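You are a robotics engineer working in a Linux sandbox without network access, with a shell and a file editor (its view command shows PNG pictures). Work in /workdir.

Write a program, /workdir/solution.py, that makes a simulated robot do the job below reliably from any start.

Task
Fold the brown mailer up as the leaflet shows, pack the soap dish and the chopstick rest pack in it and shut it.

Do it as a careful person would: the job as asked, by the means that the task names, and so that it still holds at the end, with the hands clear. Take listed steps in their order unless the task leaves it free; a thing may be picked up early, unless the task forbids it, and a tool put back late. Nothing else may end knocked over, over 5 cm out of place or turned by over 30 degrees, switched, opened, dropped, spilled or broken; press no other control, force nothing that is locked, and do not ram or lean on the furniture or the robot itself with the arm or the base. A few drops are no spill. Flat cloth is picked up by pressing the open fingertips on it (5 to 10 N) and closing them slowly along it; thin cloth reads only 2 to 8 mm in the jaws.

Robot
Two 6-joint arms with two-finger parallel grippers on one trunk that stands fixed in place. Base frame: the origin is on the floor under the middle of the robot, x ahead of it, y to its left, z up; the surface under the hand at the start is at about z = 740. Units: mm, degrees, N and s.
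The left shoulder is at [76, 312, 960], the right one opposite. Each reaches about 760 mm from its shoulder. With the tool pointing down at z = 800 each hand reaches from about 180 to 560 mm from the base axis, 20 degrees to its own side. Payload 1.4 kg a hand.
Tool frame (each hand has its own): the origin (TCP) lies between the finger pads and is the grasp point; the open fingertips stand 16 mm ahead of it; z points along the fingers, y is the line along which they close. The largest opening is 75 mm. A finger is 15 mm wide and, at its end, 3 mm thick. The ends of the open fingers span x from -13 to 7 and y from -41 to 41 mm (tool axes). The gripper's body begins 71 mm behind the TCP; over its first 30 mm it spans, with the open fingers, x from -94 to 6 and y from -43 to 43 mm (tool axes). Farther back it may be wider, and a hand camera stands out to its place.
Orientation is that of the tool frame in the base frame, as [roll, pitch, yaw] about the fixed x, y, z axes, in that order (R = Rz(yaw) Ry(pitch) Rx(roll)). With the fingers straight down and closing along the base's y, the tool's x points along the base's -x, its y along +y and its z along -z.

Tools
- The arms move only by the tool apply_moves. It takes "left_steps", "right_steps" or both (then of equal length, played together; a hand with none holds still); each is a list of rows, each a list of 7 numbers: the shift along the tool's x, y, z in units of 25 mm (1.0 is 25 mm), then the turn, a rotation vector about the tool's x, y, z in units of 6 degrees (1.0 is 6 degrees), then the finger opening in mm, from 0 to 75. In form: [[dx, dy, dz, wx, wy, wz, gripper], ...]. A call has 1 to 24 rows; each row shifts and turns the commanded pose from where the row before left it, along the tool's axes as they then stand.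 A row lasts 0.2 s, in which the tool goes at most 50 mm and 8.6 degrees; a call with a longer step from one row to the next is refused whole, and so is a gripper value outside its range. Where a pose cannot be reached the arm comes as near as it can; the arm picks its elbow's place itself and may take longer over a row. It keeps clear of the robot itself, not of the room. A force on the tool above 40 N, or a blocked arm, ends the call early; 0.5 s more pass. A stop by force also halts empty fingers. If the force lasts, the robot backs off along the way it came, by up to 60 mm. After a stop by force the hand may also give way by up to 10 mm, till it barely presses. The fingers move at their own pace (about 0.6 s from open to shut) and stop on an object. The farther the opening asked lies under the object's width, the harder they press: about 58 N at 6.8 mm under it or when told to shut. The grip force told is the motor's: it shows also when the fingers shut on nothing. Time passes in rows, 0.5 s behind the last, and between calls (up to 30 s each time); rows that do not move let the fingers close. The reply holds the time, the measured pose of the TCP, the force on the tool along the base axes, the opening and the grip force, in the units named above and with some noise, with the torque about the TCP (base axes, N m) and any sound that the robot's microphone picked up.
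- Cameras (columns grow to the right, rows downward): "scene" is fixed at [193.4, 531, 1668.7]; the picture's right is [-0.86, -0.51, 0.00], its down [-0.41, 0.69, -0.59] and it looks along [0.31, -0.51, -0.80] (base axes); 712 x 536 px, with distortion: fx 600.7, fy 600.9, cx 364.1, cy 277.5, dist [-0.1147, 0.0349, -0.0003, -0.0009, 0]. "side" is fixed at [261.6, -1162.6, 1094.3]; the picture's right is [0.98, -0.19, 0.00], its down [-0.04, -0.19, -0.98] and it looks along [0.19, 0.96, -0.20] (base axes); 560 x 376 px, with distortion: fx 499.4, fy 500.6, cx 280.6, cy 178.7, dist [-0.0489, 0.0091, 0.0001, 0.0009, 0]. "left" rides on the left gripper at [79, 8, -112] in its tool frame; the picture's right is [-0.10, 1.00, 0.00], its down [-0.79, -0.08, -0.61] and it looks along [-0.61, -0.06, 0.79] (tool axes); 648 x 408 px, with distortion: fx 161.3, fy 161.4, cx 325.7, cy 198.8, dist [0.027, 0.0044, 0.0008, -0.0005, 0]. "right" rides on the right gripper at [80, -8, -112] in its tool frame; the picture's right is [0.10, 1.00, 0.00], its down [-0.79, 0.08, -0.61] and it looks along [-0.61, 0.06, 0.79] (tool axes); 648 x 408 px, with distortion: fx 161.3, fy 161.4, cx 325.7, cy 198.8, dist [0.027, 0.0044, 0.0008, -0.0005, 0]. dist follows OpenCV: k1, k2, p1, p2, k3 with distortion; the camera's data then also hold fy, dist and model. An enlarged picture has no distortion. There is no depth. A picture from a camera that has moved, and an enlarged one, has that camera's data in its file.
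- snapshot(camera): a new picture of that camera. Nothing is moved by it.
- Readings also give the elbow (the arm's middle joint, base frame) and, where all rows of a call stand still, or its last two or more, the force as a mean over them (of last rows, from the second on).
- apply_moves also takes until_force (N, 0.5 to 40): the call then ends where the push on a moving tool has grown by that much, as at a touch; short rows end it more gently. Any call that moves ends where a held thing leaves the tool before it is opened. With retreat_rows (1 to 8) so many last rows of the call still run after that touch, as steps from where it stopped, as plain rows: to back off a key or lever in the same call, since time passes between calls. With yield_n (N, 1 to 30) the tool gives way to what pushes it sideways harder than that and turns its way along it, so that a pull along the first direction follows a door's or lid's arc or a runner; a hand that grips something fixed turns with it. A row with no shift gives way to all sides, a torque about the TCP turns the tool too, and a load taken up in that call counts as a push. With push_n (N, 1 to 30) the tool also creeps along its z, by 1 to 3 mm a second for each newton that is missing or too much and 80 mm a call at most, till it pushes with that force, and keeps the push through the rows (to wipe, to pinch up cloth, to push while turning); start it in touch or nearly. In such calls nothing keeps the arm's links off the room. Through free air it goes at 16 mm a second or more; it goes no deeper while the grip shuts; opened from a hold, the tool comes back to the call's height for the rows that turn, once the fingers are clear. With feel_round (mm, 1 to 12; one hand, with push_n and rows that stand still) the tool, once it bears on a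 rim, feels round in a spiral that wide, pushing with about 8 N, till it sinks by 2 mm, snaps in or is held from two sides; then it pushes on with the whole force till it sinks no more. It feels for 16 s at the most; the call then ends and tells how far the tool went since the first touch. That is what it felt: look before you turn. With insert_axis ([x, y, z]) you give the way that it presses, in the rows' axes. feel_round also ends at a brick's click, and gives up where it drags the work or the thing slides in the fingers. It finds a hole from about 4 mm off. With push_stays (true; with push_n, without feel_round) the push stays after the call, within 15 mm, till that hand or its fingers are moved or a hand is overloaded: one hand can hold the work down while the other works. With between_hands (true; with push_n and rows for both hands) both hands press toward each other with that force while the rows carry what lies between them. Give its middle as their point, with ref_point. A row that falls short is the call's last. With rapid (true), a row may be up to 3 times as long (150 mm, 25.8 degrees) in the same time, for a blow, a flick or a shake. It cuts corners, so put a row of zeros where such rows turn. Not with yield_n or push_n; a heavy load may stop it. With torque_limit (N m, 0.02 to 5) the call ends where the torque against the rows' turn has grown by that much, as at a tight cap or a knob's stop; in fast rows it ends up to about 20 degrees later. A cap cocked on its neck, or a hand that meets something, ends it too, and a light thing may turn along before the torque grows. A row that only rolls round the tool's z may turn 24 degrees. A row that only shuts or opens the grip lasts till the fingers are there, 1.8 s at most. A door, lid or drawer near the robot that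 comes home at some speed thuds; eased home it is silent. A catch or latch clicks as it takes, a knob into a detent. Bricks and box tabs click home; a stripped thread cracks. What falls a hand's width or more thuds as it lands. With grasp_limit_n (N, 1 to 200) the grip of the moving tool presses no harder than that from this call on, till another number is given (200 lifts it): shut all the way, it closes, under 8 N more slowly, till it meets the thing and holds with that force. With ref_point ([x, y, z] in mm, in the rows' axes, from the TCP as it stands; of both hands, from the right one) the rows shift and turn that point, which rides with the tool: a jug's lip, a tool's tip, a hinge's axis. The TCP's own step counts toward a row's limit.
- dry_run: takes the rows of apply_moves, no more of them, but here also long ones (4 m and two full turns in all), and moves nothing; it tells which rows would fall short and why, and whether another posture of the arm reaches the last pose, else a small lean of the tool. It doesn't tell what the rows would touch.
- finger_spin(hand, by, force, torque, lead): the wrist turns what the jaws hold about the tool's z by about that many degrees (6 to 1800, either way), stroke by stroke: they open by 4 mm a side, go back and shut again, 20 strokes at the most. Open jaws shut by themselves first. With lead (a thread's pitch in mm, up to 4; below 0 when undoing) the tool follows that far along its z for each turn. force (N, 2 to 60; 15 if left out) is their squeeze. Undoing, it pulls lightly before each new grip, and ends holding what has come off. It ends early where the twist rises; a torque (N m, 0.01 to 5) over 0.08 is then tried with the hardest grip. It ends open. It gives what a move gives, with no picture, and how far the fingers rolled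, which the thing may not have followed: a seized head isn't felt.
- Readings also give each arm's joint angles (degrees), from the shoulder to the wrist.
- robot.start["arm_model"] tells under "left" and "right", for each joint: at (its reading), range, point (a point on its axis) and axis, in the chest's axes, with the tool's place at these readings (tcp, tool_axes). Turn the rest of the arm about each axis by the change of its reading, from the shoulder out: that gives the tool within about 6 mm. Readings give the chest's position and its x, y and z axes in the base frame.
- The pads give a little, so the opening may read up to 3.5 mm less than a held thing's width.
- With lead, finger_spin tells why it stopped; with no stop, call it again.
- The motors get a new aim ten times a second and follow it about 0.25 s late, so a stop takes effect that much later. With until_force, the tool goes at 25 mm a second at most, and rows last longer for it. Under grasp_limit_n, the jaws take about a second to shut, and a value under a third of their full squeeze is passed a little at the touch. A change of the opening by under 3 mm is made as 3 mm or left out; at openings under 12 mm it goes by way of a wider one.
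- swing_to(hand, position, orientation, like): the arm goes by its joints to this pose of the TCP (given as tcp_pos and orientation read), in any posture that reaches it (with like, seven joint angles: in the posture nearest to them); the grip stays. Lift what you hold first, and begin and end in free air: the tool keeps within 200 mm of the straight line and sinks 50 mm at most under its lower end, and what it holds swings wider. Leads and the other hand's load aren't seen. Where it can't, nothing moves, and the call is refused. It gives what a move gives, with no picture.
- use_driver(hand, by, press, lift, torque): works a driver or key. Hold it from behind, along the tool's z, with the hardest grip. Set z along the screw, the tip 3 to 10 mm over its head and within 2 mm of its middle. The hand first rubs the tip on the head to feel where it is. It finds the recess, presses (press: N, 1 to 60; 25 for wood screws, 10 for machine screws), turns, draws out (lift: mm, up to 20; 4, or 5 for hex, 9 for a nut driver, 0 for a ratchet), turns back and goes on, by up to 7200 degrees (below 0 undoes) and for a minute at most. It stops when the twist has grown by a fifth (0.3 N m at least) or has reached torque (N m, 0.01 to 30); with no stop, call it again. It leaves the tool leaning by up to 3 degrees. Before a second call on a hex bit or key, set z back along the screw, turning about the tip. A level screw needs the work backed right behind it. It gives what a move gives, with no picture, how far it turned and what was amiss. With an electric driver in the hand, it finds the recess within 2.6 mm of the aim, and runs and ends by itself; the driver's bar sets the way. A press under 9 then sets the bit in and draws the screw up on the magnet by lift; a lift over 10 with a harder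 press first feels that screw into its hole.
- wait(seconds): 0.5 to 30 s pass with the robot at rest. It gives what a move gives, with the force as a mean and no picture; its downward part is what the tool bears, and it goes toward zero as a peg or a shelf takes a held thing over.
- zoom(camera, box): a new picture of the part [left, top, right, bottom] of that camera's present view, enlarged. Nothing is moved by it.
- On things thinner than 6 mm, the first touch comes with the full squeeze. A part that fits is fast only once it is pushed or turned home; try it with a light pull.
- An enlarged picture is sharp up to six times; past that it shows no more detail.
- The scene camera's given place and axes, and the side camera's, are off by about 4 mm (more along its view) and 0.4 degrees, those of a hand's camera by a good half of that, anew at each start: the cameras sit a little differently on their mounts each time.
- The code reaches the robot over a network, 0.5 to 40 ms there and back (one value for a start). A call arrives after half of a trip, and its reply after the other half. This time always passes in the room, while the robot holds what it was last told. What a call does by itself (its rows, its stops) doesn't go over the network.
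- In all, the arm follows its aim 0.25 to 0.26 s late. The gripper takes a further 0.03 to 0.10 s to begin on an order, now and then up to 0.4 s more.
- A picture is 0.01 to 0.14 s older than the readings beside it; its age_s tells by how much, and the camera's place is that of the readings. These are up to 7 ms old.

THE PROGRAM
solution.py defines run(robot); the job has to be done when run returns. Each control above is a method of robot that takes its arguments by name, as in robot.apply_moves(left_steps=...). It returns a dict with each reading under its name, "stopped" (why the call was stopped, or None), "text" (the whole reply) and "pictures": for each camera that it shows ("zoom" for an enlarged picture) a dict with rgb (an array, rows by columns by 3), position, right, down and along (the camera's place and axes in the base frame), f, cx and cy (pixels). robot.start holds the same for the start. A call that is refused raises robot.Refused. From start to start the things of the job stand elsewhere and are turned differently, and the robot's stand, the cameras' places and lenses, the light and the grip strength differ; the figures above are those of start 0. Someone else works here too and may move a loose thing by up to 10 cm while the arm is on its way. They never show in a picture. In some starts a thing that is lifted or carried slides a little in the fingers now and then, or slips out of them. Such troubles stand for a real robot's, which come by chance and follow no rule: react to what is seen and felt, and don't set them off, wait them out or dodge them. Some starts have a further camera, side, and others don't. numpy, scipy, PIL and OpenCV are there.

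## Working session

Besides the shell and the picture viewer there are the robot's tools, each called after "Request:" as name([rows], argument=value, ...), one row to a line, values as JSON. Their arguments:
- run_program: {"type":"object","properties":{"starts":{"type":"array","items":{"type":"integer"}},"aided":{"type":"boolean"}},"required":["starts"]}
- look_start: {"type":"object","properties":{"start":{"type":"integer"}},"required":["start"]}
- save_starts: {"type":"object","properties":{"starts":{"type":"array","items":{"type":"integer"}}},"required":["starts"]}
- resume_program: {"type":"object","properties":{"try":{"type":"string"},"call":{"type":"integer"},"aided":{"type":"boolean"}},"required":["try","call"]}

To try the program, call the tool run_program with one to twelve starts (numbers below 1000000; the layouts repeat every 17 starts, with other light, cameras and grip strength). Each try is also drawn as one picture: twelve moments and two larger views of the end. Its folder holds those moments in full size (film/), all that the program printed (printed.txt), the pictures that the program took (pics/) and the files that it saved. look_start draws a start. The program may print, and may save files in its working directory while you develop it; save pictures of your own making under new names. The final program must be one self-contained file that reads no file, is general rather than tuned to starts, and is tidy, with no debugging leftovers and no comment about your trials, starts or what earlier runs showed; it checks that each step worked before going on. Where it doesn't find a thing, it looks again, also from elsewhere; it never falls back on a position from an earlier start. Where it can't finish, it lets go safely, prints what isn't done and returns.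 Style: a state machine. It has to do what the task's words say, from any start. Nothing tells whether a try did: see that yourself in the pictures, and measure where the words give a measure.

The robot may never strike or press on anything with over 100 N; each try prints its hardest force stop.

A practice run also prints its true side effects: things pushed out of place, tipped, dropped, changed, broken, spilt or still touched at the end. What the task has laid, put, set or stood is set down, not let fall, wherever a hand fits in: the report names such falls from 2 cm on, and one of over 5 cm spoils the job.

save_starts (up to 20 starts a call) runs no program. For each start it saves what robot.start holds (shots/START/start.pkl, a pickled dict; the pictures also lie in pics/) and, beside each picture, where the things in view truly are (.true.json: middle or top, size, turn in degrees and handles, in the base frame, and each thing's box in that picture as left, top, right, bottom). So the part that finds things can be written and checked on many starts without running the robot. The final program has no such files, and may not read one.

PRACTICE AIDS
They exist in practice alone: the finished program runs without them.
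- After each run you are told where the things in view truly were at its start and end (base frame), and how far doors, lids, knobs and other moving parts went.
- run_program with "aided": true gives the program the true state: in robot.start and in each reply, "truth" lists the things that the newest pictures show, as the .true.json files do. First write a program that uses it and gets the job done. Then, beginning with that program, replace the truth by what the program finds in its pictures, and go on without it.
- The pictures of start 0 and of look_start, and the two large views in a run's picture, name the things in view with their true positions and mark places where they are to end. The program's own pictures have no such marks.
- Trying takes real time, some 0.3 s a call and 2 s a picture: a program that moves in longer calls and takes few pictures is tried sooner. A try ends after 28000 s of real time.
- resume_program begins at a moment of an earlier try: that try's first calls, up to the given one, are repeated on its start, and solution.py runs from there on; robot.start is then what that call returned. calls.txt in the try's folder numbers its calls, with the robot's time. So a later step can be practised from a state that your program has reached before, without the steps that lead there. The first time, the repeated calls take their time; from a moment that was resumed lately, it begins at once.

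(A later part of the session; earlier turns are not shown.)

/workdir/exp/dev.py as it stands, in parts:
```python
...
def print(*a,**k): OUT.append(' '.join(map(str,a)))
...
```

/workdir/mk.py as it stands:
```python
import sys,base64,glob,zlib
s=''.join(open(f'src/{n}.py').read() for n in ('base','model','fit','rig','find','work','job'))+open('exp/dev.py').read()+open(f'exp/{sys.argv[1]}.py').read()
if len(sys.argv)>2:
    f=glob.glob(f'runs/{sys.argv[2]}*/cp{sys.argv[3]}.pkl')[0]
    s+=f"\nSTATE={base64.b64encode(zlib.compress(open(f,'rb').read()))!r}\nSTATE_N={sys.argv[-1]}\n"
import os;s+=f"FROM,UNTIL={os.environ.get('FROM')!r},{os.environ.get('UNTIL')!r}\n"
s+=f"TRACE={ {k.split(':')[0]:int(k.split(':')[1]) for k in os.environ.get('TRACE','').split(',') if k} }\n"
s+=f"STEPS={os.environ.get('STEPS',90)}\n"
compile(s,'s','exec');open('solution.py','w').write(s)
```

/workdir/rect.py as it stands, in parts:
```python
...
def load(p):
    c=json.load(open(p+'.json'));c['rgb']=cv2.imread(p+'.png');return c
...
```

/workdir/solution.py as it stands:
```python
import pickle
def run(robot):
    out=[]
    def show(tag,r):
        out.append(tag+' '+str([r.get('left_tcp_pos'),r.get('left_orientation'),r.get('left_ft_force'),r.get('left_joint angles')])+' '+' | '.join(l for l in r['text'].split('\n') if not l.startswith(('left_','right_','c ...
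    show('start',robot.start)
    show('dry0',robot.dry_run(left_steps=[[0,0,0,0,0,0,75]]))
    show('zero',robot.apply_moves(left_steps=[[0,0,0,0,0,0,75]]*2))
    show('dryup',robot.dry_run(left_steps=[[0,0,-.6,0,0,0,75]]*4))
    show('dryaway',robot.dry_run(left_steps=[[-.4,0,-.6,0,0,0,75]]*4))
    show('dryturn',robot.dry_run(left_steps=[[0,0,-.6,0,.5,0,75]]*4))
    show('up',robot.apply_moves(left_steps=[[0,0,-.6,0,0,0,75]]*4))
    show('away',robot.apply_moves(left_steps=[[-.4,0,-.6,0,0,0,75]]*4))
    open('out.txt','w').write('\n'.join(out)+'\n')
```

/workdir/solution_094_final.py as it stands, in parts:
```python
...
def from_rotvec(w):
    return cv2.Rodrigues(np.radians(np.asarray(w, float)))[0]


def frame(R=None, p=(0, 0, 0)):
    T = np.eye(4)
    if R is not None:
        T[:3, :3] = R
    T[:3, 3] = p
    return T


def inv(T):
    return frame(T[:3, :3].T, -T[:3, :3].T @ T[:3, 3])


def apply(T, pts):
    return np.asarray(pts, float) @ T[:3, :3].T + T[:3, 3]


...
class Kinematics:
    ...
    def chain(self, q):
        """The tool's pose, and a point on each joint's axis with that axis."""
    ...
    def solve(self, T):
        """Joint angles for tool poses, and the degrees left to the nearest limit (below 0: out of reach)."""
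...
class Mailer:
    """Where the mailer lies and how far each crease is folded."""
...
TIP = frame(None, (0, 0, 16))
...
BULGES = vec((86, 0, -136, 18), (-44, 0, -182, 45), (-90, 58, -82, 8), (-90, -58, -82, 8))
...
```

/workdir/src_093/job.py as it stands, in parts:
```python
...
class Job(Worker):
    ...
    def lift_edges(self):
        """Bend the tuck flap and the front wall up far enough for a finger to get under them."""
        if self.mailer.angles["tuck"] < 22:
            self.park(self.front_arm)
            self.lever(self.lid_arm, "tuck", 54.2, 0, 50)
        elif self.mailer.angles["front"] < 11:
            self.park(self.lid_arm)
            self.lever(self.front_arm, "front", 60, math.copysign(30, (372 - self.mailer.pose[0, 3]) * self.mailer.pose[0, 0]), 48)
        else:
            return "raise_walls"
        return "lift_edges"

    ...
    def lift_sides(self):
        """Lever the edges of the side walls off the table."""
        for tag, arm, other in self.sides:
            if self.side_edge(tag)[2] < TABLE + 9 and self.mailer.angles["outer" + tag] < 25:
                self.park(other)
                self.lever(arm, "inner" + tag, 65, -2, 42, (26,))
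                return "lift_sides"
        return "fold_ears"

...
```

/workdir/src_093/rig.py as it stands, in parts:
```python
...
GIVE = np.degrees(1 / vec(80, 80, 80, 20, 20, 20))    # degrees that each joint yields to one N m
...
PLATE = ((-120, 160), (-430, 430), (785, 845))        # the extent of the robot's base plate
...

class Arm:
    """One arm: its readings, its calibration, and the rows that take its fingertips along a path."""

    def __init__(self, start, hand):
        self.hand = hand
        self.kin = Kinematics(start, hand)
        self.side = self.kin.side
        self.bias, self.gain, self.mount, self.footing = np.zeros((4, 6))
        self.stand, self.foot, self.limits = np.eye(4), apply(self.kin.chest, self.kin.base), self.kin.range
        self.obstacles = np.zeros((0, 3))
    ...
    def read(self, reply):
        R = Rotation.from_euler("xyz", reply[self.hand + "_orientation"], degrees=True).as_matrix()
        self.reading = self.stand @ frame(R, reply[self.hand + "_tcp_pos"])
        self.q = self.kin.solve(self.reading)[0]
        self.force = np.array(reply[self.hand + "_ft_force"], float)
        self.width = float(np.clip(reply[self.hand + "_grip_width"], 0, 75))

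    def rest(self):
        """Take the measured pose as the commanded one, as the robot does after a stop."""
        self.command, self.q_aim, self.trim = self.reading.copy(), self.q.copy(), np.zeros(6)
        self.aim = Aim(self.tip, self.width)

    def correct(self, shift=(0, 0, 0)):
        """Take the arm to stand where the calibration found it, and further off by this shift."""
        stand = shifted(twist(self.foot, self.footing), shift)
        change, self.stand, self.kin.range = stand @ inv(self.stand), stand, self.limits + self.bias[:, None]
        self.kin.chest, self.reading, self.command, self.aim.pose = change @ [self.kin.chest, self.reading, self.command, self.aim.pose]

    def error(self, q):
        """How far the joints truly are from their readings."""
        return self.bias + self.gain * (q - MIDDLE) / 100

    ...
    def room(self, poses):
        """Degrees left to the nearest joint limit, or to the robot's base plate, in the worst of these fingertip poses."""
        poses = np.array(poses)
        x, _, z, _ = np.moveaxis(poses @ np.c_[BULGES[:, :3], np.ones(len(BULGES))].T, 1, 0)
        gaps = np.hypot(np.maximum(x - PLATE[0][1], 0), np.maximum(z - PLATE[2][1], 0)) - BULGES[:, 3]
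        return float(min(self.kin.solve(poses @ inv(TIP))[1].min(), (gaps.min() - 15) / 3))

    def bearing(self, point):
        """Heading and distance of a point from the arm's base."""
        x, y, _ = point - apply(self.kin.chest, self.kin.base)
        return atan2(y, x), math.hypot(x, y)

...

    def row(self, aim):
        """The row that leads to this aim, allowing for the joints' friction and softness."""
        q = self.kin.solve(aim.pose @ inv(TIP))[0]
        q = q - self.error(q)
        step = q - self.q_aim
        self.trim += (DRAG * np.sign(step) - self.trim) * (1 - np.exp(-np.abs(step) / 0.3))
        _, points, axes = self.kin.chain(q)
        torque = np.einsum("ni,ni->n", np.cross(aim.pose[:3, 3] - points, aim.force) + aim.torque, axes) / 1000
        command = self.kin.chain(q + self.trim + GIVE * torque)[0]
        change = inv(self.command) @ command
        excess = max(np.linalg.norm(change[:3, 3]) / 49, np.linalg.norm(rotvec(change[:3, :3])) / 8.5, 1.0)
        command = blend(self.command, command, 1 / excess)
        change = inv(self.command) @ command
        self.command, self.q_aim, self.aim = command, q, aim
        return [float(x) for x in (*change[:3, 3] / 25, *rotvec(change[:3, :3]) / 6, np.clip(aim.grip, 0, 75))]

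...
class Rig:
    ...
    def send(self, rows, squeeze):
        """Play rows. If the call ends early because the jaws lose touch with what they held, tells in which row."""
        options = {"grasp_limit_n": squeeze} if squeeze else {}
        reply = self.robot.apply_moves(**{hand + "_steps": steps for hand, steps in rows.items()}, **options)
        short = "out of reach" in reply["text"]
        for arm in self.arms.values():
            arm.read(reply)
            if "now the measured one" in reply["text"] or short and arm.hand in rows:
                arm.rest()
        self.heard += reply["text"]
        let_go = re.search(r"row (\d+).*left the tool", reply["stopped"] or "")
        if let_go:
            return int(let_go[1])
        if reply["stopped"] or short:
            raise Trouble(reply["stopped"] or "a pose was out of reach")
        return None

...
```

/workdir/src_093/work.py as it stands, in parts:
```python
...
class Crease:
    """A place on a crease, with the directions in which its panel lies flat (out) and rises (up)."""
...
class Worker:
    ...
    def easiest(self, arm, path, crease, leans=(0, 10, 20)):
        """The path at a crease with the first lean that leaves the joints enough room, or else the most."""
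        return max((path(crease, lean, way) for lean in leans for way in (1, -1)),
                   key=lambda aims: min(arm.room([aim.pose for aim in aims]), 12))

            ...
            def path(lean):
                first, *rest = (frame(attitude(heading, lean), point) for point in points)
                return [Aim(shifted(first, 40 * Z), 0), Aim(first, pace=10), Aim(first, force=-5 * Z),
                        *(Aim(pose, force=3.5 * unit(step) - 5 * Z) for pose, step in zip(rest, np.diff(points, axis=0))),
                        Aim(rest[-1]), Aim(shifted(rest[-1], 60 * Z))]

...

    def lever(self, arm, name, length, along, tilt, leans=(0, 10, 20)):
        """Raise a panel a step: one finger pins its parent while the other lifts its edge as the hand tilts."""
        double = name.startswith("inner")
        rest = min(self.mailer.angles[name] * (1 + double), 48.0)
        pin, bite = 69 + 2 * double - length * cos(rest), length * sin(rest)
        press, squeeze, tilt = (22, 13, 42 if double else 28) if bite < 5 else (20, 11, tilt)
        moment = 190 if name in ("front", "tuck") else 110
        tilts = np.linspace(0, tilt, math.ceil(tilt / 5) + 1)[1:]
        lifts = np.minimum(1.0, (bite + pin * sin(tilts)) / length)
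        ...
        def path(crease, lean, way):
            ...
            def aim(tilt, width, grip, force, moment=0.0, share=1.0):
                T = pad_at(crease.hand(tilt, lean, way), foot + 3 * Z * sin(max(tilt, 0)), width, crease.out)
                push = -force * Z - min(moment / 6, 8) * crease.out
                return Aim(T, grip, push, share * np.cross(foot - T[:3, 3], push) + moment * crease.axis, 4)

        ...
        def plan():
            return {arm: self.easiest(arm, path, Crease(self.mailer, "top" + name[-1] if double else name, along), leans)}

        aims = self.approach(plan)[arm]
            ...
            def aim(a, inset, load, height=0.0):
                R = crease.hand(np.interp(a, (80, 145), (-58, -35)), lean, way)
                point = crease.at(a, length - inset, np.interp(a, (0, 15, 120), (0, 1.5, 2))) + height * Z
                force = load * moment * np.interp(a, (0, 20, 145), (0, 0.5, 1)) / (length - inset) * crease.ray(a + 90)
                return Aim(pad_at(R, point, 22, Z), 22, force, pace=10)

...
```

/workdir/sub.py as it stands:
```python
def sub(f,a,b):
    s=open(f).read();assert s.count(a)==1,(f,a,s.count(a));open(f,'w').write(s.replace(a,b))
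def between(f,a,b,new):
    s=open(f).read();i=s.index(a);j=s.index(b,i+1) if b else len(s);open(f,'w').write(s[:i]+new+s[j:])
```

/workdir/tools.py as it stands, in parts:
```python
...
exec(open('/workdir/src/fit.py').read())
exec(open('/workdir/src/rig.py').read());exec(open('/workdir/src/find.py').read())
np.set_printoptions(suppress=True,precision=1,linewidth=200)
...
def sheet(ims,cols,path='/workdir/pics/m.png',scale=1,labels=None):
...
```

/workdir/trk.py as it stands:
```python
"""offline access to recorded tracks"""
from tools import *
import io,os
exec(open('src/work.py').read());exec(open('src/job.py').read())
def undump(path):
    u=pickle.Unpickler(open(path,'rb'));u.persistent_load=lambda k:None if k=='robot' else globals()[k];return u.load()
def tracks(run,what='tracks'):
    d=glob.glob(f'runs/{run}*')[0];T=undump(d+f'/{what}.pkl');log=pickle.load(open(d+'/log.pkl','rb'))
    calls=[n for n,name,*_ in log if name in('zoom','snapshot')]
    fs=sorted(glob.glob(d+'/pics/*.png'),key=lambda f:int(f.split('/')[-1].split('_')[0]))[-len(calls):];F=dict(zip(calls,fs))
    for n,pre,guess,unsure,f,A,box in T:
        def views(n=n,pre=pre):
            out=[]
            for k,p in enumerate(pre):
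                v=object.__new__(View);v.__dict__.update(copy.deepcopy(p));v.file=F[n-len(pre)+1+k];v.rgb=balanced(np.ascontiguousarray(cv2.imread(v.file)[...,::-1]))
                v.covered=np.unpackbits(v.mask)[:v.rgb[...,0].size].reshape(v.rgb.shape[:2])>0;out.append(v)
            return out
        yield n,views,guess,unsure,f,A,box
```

Request:
resume_program(try="094_start30", call=186)

```text
start 30: the program ran to its end; ended at 175 s after 7 calls; force stops 0; side effects: none; picture: runs/095_start30/film.png
truly, at the start (base frame, mm): brown mailer middle [323.0, -97.0, 741.0], turned -110.0 degrees; soap dish middle [337.0, 322.0, 749.0], turned -19.0 degrees; brown mailer inside top [326.0, -99.0, 743.0], turned -110.0 degrees; chopstick rest pack middle [506.0, -420.0, 748.0], turned 16.0 degrees; brown mailer left front ear middle [283.0, 45.0, 741.0], turned to -0.0 degrees (shut 90.0, open 0.0); brown mailer left outer wall middle [367.0, 23.0, 741.0], turned to -0.0 degrees (shut 90.0, open 0.0); brown mailer left wall top middle [378.0, 55.0, 741.0], turned to 0.0 degrees (shut 90.0, open 0.0); brown mailer right outer wall middle [279.0, -218.0, 741.0], turned to -0.0 degrees (shut 90.0, open 0.0); brown mailer left inner wall middle [389.0, 86.0, 741.0], turned to 0.0 degrees (shut 90.0, open 0.0); brown mailer right wall top middle [267.0, -249.0, 741.0], turned to 0.0 degrees (shut 90.0, open 0.0); brown mailer front wall middle [241.0, -67.0, 741.0], turned to 0.0 degrees (shut 90.0, open 0.0); brown mailer right front ear middle [200.0, -181.0, 741.0], turned to -0.0 degrees (shut 90.0, open 0.0); brown mailer right back ear middle [362.0, -240.0, 741.0], turned to 0.0 degrees (shut 90.0, open 0.0); brown mailer right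 inner wall middle [256.0, -280.0, 741.0], turned to 0.0 degrees (shut 90.0, open 0.0); brown mailer back wall middle [405.0, -127.0, 741.0], turned to -0.0 degrees (shut 90.0, open 0.0); brown mailer left back ear middle [445.0, -14.0, 741.0], turned to 0.0 degrees (shut 90.0, open 0.0)
truly, at the end (base frame, mm): brown mailer middle [375.0, 51.0, 742.0], turned -176.0 degrees; soap dish middle [379.0, 463.0, 749.0], turned 1.0 degrees; brown mailer inside top [375.0, 47.0, 743.0], turned -176.0 degrees; chopstick rest pack middle [379.0, -464.0, 748.0], turned -1.0 degrees; brown mailer front wall middle [368.0, 138.0, 747.0], turned to 10.9 degrees (shut 90.0, open 0.0); brown mailer right front ear middle [248.0, 128.0, 747.0], turned to 0.0 degrees (shut 90.0, open 0.0); brown mailer right outer wall middle [247.0, 42.0, 742.0], turned to 0.1 degrees (shut 90.0, open 0.0); brown mailer right wall top middle [213.0, 40.0, 742.0], turned to -0.0 degrees (shut 90.0, open 0.0); brown mailer left front ear middle [489.0, 145.0, 747.0], turned to 0.0 degrees (shut 90.0, open 0.0); brown mailer right inner wall middle [181.0, 37.0, 742.0], turned to 0.0 degrees (shut 90.0, open 0.0); brown mailer back wall middle [381.0, -36.0, 742.0], turned to 0.0 degrees (shut 90.0, open 0.0); brown mailer right back ear middle [261.0, -43.0, 742.0], turned to 0.1 degrees (shut 90.0, open 0.0); brown mailer left outer wall middle [503.0, 60.0, 742.0], turned to 0.1 degrees (shut 90.0, open 0.0); brown mailer left wall top middle [536.0, 63.0, 742.0], turned to -0.0 degrees (shut 90.0, open 0.0); brown mailer left back ear middle [501.0, -26.0, 742.0], turned to 0.1 degrees (shut 90.0, open 0.0); brown mailer left inner wall middle [569.0, 65.0, 742.0], turned to -0.0 degrees (shut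 90.0, open 0.0)
truly, parts that move: brown mailer left front ear turns from 90 (shut) to 0 (open) degrees: -0 at the start, -0 to -0 on the way, 0 at the end; brown mailer left outer wall turns from 90 (shut) to 0 (open) degrees: -0 at the start, -0 to 0.1 on the way, 0.1 at the end; brown mailer left wall top turns from 90 (shut) to 0 (open) degrees: 0 at the start, 0 to 0 on the way, -0 at the end; brown mailer right outer wall turns from 90 (shut) to 0 (open) degrees: -0 at the start, -0 to 0.1 on the way, 0.1 at the end; brown mailer left inner wall turns from 90 (shut) to 0 (open) degrees: 0 at the start, 0 to 0 on the way, -0 at the end; brown mailer right wall top turns from 90 (shut) to 0 (open) degrees: 0 at the start, 0 to 0 on the way, -0 at the end; brown mailer front wall turns from 90 (shut) to 0 (open) degrees: 0 at the start, 0 to 10.9 on the way, 10.9 at the end; brown mailer right front ear turns from 90 (shut) to 0 (open) degrees: -0 at the start, -0 to -0 on the way, 0 at the end
```

```bash
cd /workdir && cat runs/095_start30/out.txt
```

```text
start [[330.8, 133.4, 762.5], [-178.8, 20.0, -179.5], [-0.1, 0.4, -1.3], [32.6, 23.3, 0.0, 132.2, 6.9, 99.8, 31.4]] left joints allow a turn about the tool's z of: [160.0, -80.0]
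dry0 [None, None, None, None] every row is in reach
zero [[330.8, 133.3, 762.4], [-178.8, 20.0, -179.5], [0.2, -0.3, -0.3], [32.6, 23.4, 0.0, 132.2, 6.8, 99.7, 31.4]] left joints allow a turn about the tool's z of: [160.0, -80.0]
dryup [None, None, None, None] every row is in reach
dryaway [None, None, None, None] every row is in reach
dryturn [None, None, None, None] every row is in reach
up [[310.9, 135.2, 817.6], [-178.7, 19.8, -179.3], [2.7, -2.3, -1.5], [34.4, 10.6, 0.0, 132.4, 19.9, 100.2, 33.3]] left joints allow a turn about the tool's z of: [160.0, -80.0]
away [[326.2, 136.0, 885.9], [-178.9, 20.0, -179.0], [0.6, -1.8, -1.5], [32.7, 4.8, 0.0, 121.1, 36.6, 100.0, 32.0]] left joints allow a turn about the tool's z of: [160.0, -90.0]
```

```bash
cd /workdir && cp solution_094_final.py solution.py; cat > t36.py <<'E'
"""least gap between the commanded hand and the slab, per state"""
from trk import *
import sys
for d in sorted(sum((glob.glob(f'runs/{k}*') for k in sys.argv[1:]),[])):
    log=pickle.load(open(d+'/log.pkl','rb'));cps={int(f.split('cp')[-1][:-4]):f for f in glob.glob(d+'/cp*.pkl')};res={}
    for n,nm,kw,r in log:
        if n-1 in cps:
            job,state,_=undump(cps[n-1]);C={a.hand:inv(a.stand)@a.command for a in job.arms}
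        if nm!='apply_moves': continue
        m=re.search(r'out of reach.*?row (\d+)',r['text'])
        for a in job.arms:
            for i,row in enumerate(np.array(kw.get(a.hand+'_steps',[]))):
                C[a.hand]=C[a.hand]@frame(from_rotvec(6*row[3:6]),25*row[:3]);P=apply(C[a.hand]@TIP,BULGES[:,:3])
                g=np.hypot(np.maximum(P[:,0]-160,0),np.maximum(P[:,2]-845,0))-BULGES[:,3]
                if m and int(m[1])-2<=i+1<=int(m[1]): print('   short',n,i+1,g.round(),P[g.argmin()].round())
                if m and i+1>=int(m[1]): break
                res[state]=min(res.get(state,(999,)),(round(g.min()),int(g.argmin()),n))
        if m or r['stopped']: break
    print(d[5:],*[f'{s}:{v[0]}/{v[1]}' for s,v in res.items() if v[0]<45])
E
python3 t36.py 085 088 090 093; python3 - <<'E'
import pickle,glob
for f in sorted(glob.glob('/workdir/runs/*/log.pkl')):
    try: log=pickle.load(open(f,'rb'))
    except Exception: continue
    t=0
    for n,nm,kw,r in log:
        if nm=='apply_moves' and 'out of reach' in r['text']: print(f[14:25],n,max(len(v) for k,v in kw.items() if 'steps' in k),round(r['time']-t,1),[l[:170] for l in r['text'].split('\n') if 'reach' in l][0][5:].replace('approached as far as the arm can',''))
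        t=r.get('time',t)
E
```

```text
085_start19 survey:34/0 place_blank:35/0 lift_edges:27/0 lift_side:42/0 fold_ears:44/0
085_start21 place_blank:32/0
085_start22 place_blank:27/0 lift_side:42/0
085_start23 place_blank:22/0 lift_edges:19/0 lift_side:40/0
085_start25 clear_table:34/0 place_blank:19/0 raise_walls:40/0
085_start27 place_blank:13/0 lift_side:42/0
   short 222 6 [  5. 113. 191. 203.] [183. 114. 847.]
   short 222 7 [  2. 109. 188. 200.] [180. 117. 844.]
   short 222 8 [ -1. 106. 185. 197.] [177. 119. 842.]
088_start20 clear_table:41/0 place_blank:32/0 lift_edges:2/0
088_start31 lift_sides:39/0 fold_ears:37/0 square_walls:32/0
088_start33 place_blank:30/0 lift_edges:22/0 lift_sides:37/0 fold_ears:31/0
090_start20 lift_edges:24/0
093_start17 place_blank:19/0 lift_edges:20/0 lift_sides:35/0 fold_ears:41/0
093_start18 place_blank:34/0 lift_edges:4/0
093_start24 place_blank:15/0 lift_sides:37/0 fold_ears:41/0
093_start26 place_blank:36/0 lift_edges:43/0 lift_sides:36/0 fold_ears:36/0
093_start28 place_blank:16/0 lift_sides:39/0 fold_ears:37/0
093_start37 clear_table:41/0 place_blank:39/0 lift_edges:29/0 lift_sides:43/0Traceback (most recent call last):
  File "<stdin>", line 6, in <module>
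ValueError: not enough values to unpack (expected 4, got 3)
```

```bash
cd /workdir && python3 - <<'E'
from sub import *
sub('src/rig.py','''class Arm:
''','''def plate_gap(poses):
    """How near a hand comes to the robot's base plate in these fingertip poses."""
    x, _, z, _ = np.moveaxis(poses @ np.c_[BULGES[:, :3], np.ones(len(BULGES))].T, 1, 0)
    return np.min(np.hypot(np.maximum(x - PLATE[0][1], 0), np.maximum(z - PLATE[2][1], 0)) - BULGES[:, 3])


class Arm:
''')
between('src/rig.py','''        poses = np.array(poses)
        x, _, z, _''','    def bearing','''        return float(min(self.kin.solve(poses @ inv(TIP))[1].min(), (plate_gap(poses) - 15) / 3))

''')
sub('src/rig.py','''    def row(self, aim):''','''    def overshoot(self, q, aim):
        """The tool's pose that has to be commanded for the soft joints to exert an aim's force and torque at these angles."""
        _, points, axes = self.kin.chain(q)
        torque = np.einsum("ni,ni->n", np.cross(aim.pose[:3, 3] - points, aim.force) + aim.torque, axes) / 1000
        return GIVE * torque

    def leeway(self, aims):
        """The room on a path, where the commands that reach beyond it must keep clear of the base plate too."""
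        postures = self.kin.solve([aim.pose for aim in aims] @ inv(TIP))[0]
        commands = [self.kin.chain(q - self.error(q) + self.overshoot(q, aim))[0] @ TIP for q, aim in zip(postures, aims)]
        return min(self.room([aim.pose for aim in aims]), plate_gap(inv(self.stand) @ commands) - 12)

    def row(self, aim):'''.replace("The tool's pose that has to be commanded for the soft joints to exert an aim's force and torque at these angles.","How far beyond these angles the soft joints have to be sent to exert an aim's force and torque."))
sub('src/rig.py','''        _, points, axes = self.kin.chain(q)
        torque = np.einsum("ni,ni->n", np.cross(aim.pose[:3, 3] - points, aim.force) + aim.torque, axes) / 1000
        command = self.kin.chain(q + self.trim + GIVE * torque)[0]
''','''        command = self.kin.chain(q + self.trim + self.overshoot(q, aim))[0]
''')
sub('src/work.py','''key=lambda aims: min(arm.room([aim.pose for aim in aims]), 12))''','''key=lambda aims: min(arm.leeway(aims), 12))''')
sub('src/rig.py','''        short = "out of reach" in reply["text"]
        for arm in self.arms.values():
            arm.read(reply)
            if "now the measured one" in reply["text"] or short and arm.hand in rows:
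                arm.rest()
''','''        short = re.search(r"out of reach\\D*(\\d+)", reply["text"])
        for arm in self.arms.values():
            arm.read(reply)
            if "now the measured one" in reply["text"]:
                arm.rest()
            elif short and arm.hand in rows:
                arm.take_back(rows[arm.hand][int(short[1]) - 1:])
''')
sub('src/rig.py','''    def correct(self, shift''','''    def take_back(self, rows):
        """Allow for rows that were sent but not played, and aim at where the hand is."""
        command = self.command
        for row in np.array(rows)[::-1]:
            command = command @ inv(frame(from_rotvec(6 * row[3:6]), 25 * row[:3]))
        self.rest()
        self.command = command

    def correct(self, shift''')
import pickle,glob
for f in sorted(glob.glob('/workdir/runs/*/log.pkl')):
    try: log=pickle.load(open(f,'rb'))
    except Exception: continue
    t=0
    for e in log:
        if len(e)<4: break
        n,nm,kw,r=e
        if nm=='apply_moves' and 'out of reach' in r['text']: print(f[14:25],n,max(len(v) for k,v in kw.items() if 'steps' in k),round(r['time']-t,1),[l[:170] for l in r['text'].split('\n') if 'reach' in l][0][5:].replace('approached as far as the arm can',''))
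        t=r.get('time',t)
E
cat > t35.py <<'E'
from trk import *
class Done(Exception): pass
for f in ('runs/090_start20/cp167.pkl','runs/085_start19/cp176.pkl','runs/085_start22/cp175.pkl'):
  job,state,_=undump(f);arm=job.front_arm;s=-arm.side;print(f,arm.hand,arm.bias[3].round(1),arm.footing[0].round())
  def easiest(arm,path,crease,leans): raise Done([round(max(arm.leeway(path(crease,l,w)) for w in(1,-1))) for l in (-10,0,10,20)])
  job.easiest=easiest
  for x in (365,385,415):
    for dyaw in (-6,6):
        o=[]
        for far in (-30,30):
          for tilt in (48,40):
            job.mailer=Mailer(frame(rot(Z,90+90*s+dyaw*s),(x,48*s,TABLE)),dict(job.mailer.angles,front=9))
            try: job.lever(arm,'front',60,-far*s,tilt)
            except Done as e: o.append(f'{far}/{tilt}:'+','.join(map(str,e.args[0])))
        print(x,dyaw,*o)
E
python3 t35.py
```

```text
004_start12 13 20 3.8 hand out of reach, : row 15 (row 15: the arm would meet the other arm; short by 3.0 mm and 6.0 degrees)
005_start12 13 20 3.8 hand out of reach, : row 15 (row 15: the arm would meet the other arm; short by 2.0 mm and 4.0 degrees)
005_start12 46 18 2.6 hand out of reach, : row 10 (row 10: the arm would meet the other arm; short by 4.0 mm and 1.0 degrees)
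006_start12 28 18 1.2  hand out of reach, : row 3 (row 3: the arm would meet the robot's body; short by 10.0 mm and 0.0 degrees)
017_start12 52 6 1.7  hand out of reach, : row 6 (row 6: the arm would meet the other arm; short by 3.0 mm and 1.0 degrees)
019_start12 40 8 2.2  hand out of reach, : row 8 (row 8: the arm would meet the other arm; short by 8.0 mm and 1.0 degrees)
037_start0/ 87 24 4.9 hand out of reach, : row 20 (row 20: the arm would meet the robot's body; short by 12.0 mm and 0.0 degrees)
037_start15 233 24 2.2  hand out of reach, : row 8 (row 8: the arm would meet the robot's body; short by 3.0 mm and 1.0 degrees)
061_start3/ 75 14 2.7  hand out of reach, : row 11 (row 11: the arm would meet the robot's body; short by 5.0 mm and 4.0 degrees)
061_start3/ 130 14 2.8  hand out of reach, : row 11 (row 11: the arm would meet the robot's body; short by 5.0 mm and 3.0 degrees)
061_start3/ 185 14 2.7  hand out of reach, : row 11 (row 11: the arm would meet the robot's body; short by 4.0 mm and 2.0 degrees)
061_start3/ 240 14 2.9  hand out of reach, : row 12 (row 12: the arm would meet the robot's body; short by 6.0 mm and 4.0 degrees)
061_start3/ 295 14 2.8  hand out of reach, : row 11 (row 11: the arm would meet the robot's body; short by 6.0 mm and 4.0 degrees)
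062_start0/ 730 20 1.6  hand out of reach, : row 5 (row 5: joint 4 at its end (1 is at the shoulder); short by 20.0 mm and 3.0 degrees)
064_start0/ 737 4 0.9  hand out of reach, : row 2 (row 2: joint 4 at its end (1 is at the shoulder); short by 17.0 mm and 0.0 degrees)
088_start20 222 24 2.1 hand out of reach, : row 8 (row 8: the arm would meet the robot's body; short by 6.0 mm and 1.0 degrees)
091_start20 177 24 2.1 hand out of reach, : row 8 (row 8: the arm would meet the robot's body; short by 7.0 mm and 1.0 degrees)
runs/090_start20/cp167.pkl left 4.1 25.0
365 -6 -30/48:-1,9,11,-8 -30/40:10,20,12,-8 30/48:-22,-1,14,25 30/40:-5,12,23,25
365 6 -30/48:-6,2,0,-26 -30/40:6,14,0,-26 30/48:-20,-9,4,16 30/40:-6,7,18,22
385 -6 -30/48:-5,7,18,11 -30/40:7,18,18,11 30/48:-22,-8,12,23 30/40:-17,8,20,28
385 6 -30/48:-11,-1,8,-7 -30/40:2,11,16,-7 30/48:-22,-21,1,14 30/40:-20,2,15,25
415 -6 -30/48:-16,3,17,22 -30/40:0,15,26,22 30/48:-21,-15,7,19 30/40:-16,-2,15,24
415 6 -30/48:-17,-8,4,15 -30/40:-5,7,17,19 30/48:-25,-21,-9,11 30/40:-19,-14,10,20
runs/085_start19/cp176.pkl left -1.3 -1.0
365 -6 -30/48:-10,3,11,-3 -30/40:2,14,12,-3 30/48:-27,-13,8,23 30/40:-21,3,20,25
365 6 -30/48:-15,-6,3,-21 -30/40:-3,7,7,-21 30/48:-23,-26,-4,10 30/40:-23,-3,11,22
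385 -6 -30/48:-16,0,13,12 -30/40:-2,12,18,12 30/48:-26,-20,5,21 30/40:-21,-2,17,26
385 6 -30/48:-17,-10,1,-3 -30/40:-7,4,14,-3 30/48:-25,-26,-9,8 30/40:-24,-10,8,22
415 -6 -30/48:-27,-6,11,22 -30/40:-12,7,23,22 30/48:-25,-19,-4,16 30/40:-20,-13,10,22
415 6 -30/48:-21,-23,-4,9 -30/40:-21,-2,11,19 30/48:-28,-25,-20,3 30/40:-24,-19,0,17
runs/085_start22/cp175.pkl right -0.2 -1.0
365 -6 -30/48:-11,2,11,0 -30/40:1,13,12,0 30/48:-26,-19,7,22 30/40:-21,2,19,25
365 6 -30/48:-14,-7,3,-19 -30/40:-3,6,9,-19 30/48:-23,-26,-5,9 30/40:-23,-4,10,22
385 -6 -30/48:-18,-1,13,12 -30/40:-3,11,18,12 30/48:-25,-20,3,20 30/40:-20,-4,16,25
385 6 -30/48:-17,-11,0,0 -30/40:-8,3,14,0 30/48:-25,-25,-12,7 30/40:-24,-13,7,21
415 -6 -30/48:-26,-8,10,22 -30/40:-15,6,22,22 30/48:-25,-18,-11,15 30/40:-19,-13,9,21
415 6 -30/48:-21,-24,-5,8 -30/40:-21,-3,10,19 30/48:-27,-24,-19,2 30/40:-23,-18,-1,16
```

```bash
cd /workdir && sed -i 's/inv(a.stand)@a.command/inv(getattr(a,"stand",np.eye(4)))@a.command/' t36.py && python3 t36.py 037_start0 037_start15 061_start3 2>&1 | tail -14; cat > t35.py <<'E'
from trk import *
seen={}
for d in sorted(glob.glob('runs/*'))[::-1]:
    k=int(d.split('start')[1])%17;fs=sorted(glob.glob(d+'/cp*.pkl'),key=lambda f:int(f.split('cp')[-1][:-4]))
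    if k in seen or len(fs)<2 or d<'runs/069': continue
    j=undump(fs[-1])[0];seen[k]=f'{k}:{j.left.footing[0]:.0f}/{j.right.footing[0]:.0f}'
print(*[seen[k] for k in sorted(seen)])
E
python3 t35.py
```

```text
   short 87 19 [ 13. 116. 214. 195.] [191. 187. 840.]
   short 87 20 [ -7.  99. 194. 176.] [171. 177. 841.]
   short 87 18 [160. 243. 285. 351.] [ 338. -153.  853.]
   short 87 19 [157. 240. 282. 348.] [ 335. -155.  854.]
   short 87 20 [154. 237. 277. 344.] [ 332. -156.  854.]
037_start0 place_blank:13/0
   short 233 6 [ 10. 112. 207. 200.] [ 188. -144.  834.]
   short 233 7 [  6. 108. 202. 196.] [ 184. -147.  833.]
   short 233 8 [  2. 104. 198. 192.] [ 180. -150.  831.]
037_start15 survey:40/0 place_blank:13/0 lift_edges:6/0
   short 75 9 [169. 106.  19.  98.] [ 173. -136.  868.]
   short 75 10 [169. 100.  13.  87.] [ 169. -143.  864.]
   short 75 11 [169.  94.   8.  76.] [ 164. -151.  860.]
061_start3 clear_table:13/2
0:6/-2 1:5/-5 2:-1/-8 3:24/-8 4:23/-8 5:6/-1 6:7/26 7:5/2 8:-10/5 9:11/-6 10:4/4 11:14/-13 13:1/20 14:9/19 16:15/7
```

```bash
cd /workdir && python3 - <<'E'
from sub import *
sub('src/rig.py','''        return float(min(self.kin.solve(poses @ inv(TIP))[1].min(), (plate_gap(poses) - 15) / 3))
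''','''        gap = min(plate_gap(poses), plate_gap(inv(self.stand) @ poses))
        return float(min(self.kin.solve(poses @ inv(TIP))[1].min(), (gap - 15) / 3))
''')
sub('src/work.py','def lever(self, arm, name, length, along, tilt','def lever(self, arm, name, length, spots, tilt')
sub('src/work.py','''            return {arm: self.easiest(arm, path, Crease(self.mailer, "top" + name[-1] if double else name, along), leans)}
''','''            creases = [Crease(self.mailer, "top" + name[-1] if double else name, along) for along in spots]
            return {arm: max((self.easiest(arm, path, crease, leans) for crease in creases), key=lambda aims: min(arm.leeway(aims), 8))}
''')
sub('src/job.py','"tuck", 54.2, 0, 50)','"tuck", 54.2, [0], 50)')
sub('src/job.py','60, math.copysign(30, (372 - self.mailer.pose[0, 3]) * self.mailer.pose[0, 0]), 48)','60, vec(-30, 30) * np.sign(self.mailer.pose[0, 0]), 45)')
sub('src/job.py','65, -2, 42, (26,))','65, [-2], 42, (26,))')
L=[l.split() for l in open('runs/094_start1010/calls.txt') if l[0].isdigit()]
print(' '.join((f'[{l[0]}:{l[1]}]' if l[3]=='apply_moves' else l[3][0]) for l in L if 470<int(l[0])<610).replace('z z s s','L').replace('s s s','F'))
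E
```

```text
L [475:602.6] [476:604.4] L [481:606.3] [482:611.7] [483:613.0] L [488:617.1] [489:621.8] L [494:627.8] L F F F [508:633.8] [509:637.5] [510:638.2] [511:638.9] [512:639.6] [513:641.4] [514:643.5] [515:644.3] [516:645.0] [517:645.7] [518:649.4] L L F F F [536:657.4] L F [544:659.6] [545:660.4] [546:661.0] [547:661.8] [548:662.9] [549:666.6] [550:671.9] [551:673.2] [552:673.9] [553:674.6] [554:675.3] [555:678.6] [556:680.9] [557:684.9] L F F F [571:690.4] [572:693.1] L F [580:695.4] [581:696.1] [582:696.8] [583:697.5] [584:698.6] [585:701.7] [586:707.1] [587:708.6] [588:709.4] [589:710.1] [590:710.9] [591:714.2] [592:716.5] [593:721.3] L F [601:725.7] [602:730.2] L [607:734.1] [608:734.8] [609:735.5]
```

```bash
cd /workdir && cat > atf.py <<'E'
#!/usr/bin/env python3
"""atf.py run cols scale n..: pictures by call number of a final-build run"""
import sys,glob,cv2
from tools import sheet
d=glob.glob(f'runs/{sys.argv[1]}*')[0]
calls=[int(l.split()[0]) for l in open(d+'/calls.txt') if l[0].isdigit() and l.split()[3] in('zoom','snapshot')]
F=dict(zip(calls,sorted(glob.glob(d+'/pics/*.png'),key=lambda f:int(f.split('/')[-1].split('_')[0]))[-len(calls):]));s=float(sys.argv[3])
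ns=[calls[int(n)] if int(n)<0 else int(n) for n in sys.argv[4:]]
sheet([cv2.resize(cv2.imread(F[n])[...,::-1],(int(640*s),int(440*s)),interpolation=cv2.INTER_AREA) for n in ns],int(sys.argv[2]),labels=list(map(str,ns)))
E
chmod +x atf.py; ./atf.py 094_start1010 2 0.8 505 506 533 534
```

```text
(no output)
```

View /workdir/pics/m.png

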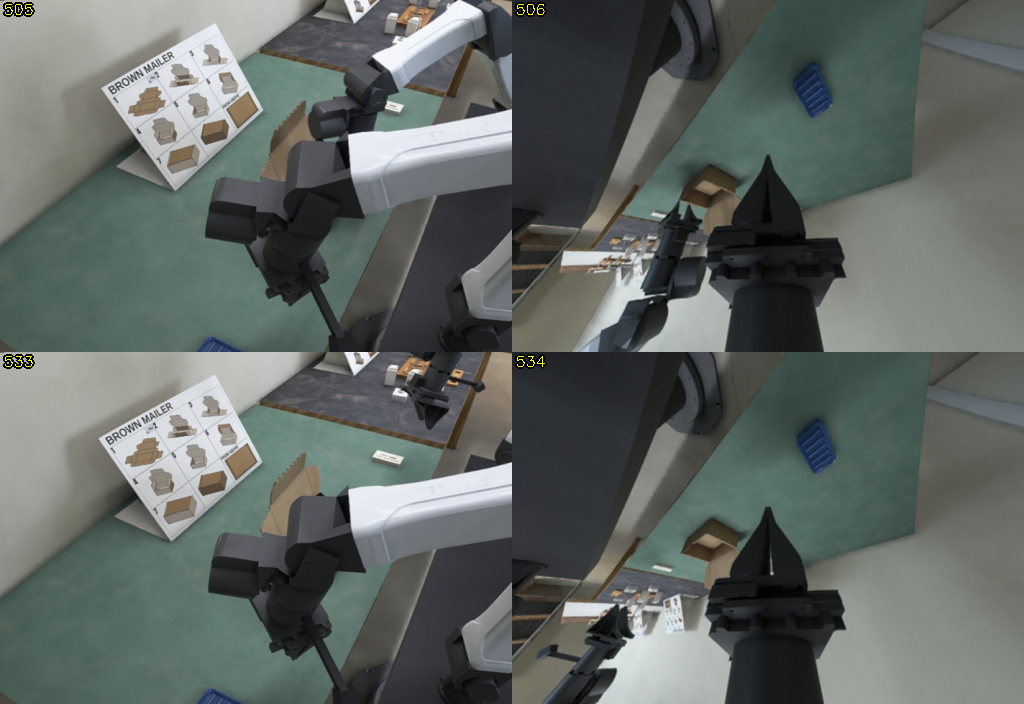

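```bash
cd /workdir && tail -n 14 runs/094_start1005/calls.txt | tr '\n' '|'; ./atf.py 094_start1005 2 0.8 -4 -3 -2 -1
```

```text
831 1096.8 s zoom|832 1096.9 s snapshot|833 1096.9 s snapshot|834 1104.8 s apply_moves|835 1104.9 s zoom|836 1104.9 s zoom|837 1105.0 s snapshot|838 1105.0 s snapshot|839 1109.8 s apply_moves|840 1111.7 s apply_moves|841 1112.5 s apply_moves|842 1113.3 s apply_moves|843 1114.0 s apply_moves|844 1117.2 s apply_moves|
```

View /workdir/pics/m.png

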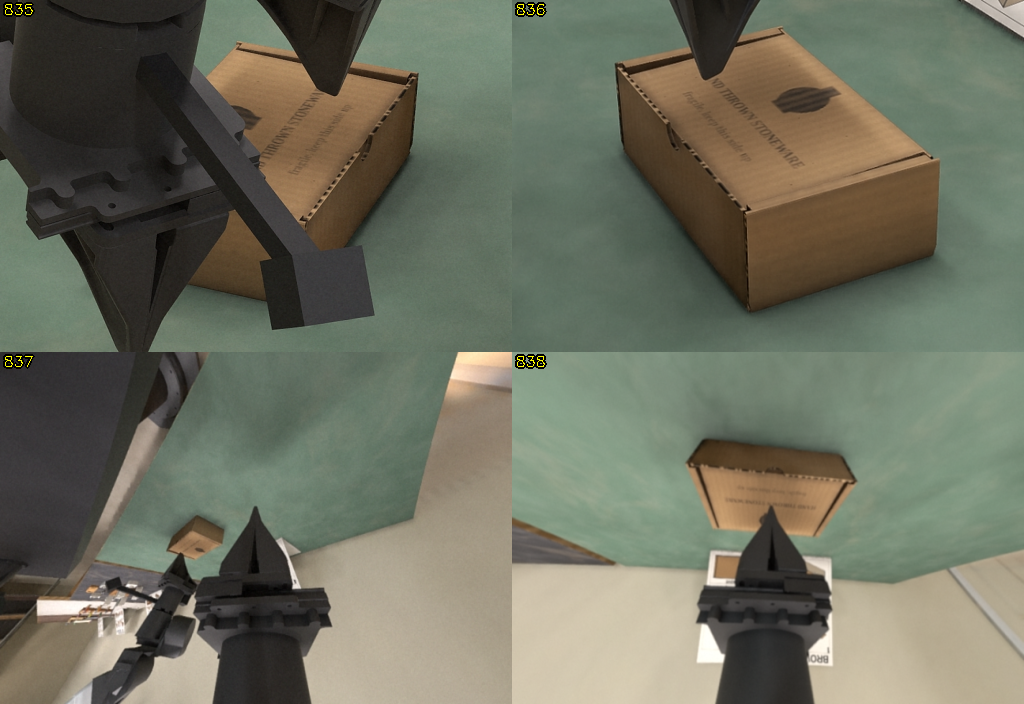

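```bash
cd /workdir && python3 mk.py all
```

```text
(no output)
```

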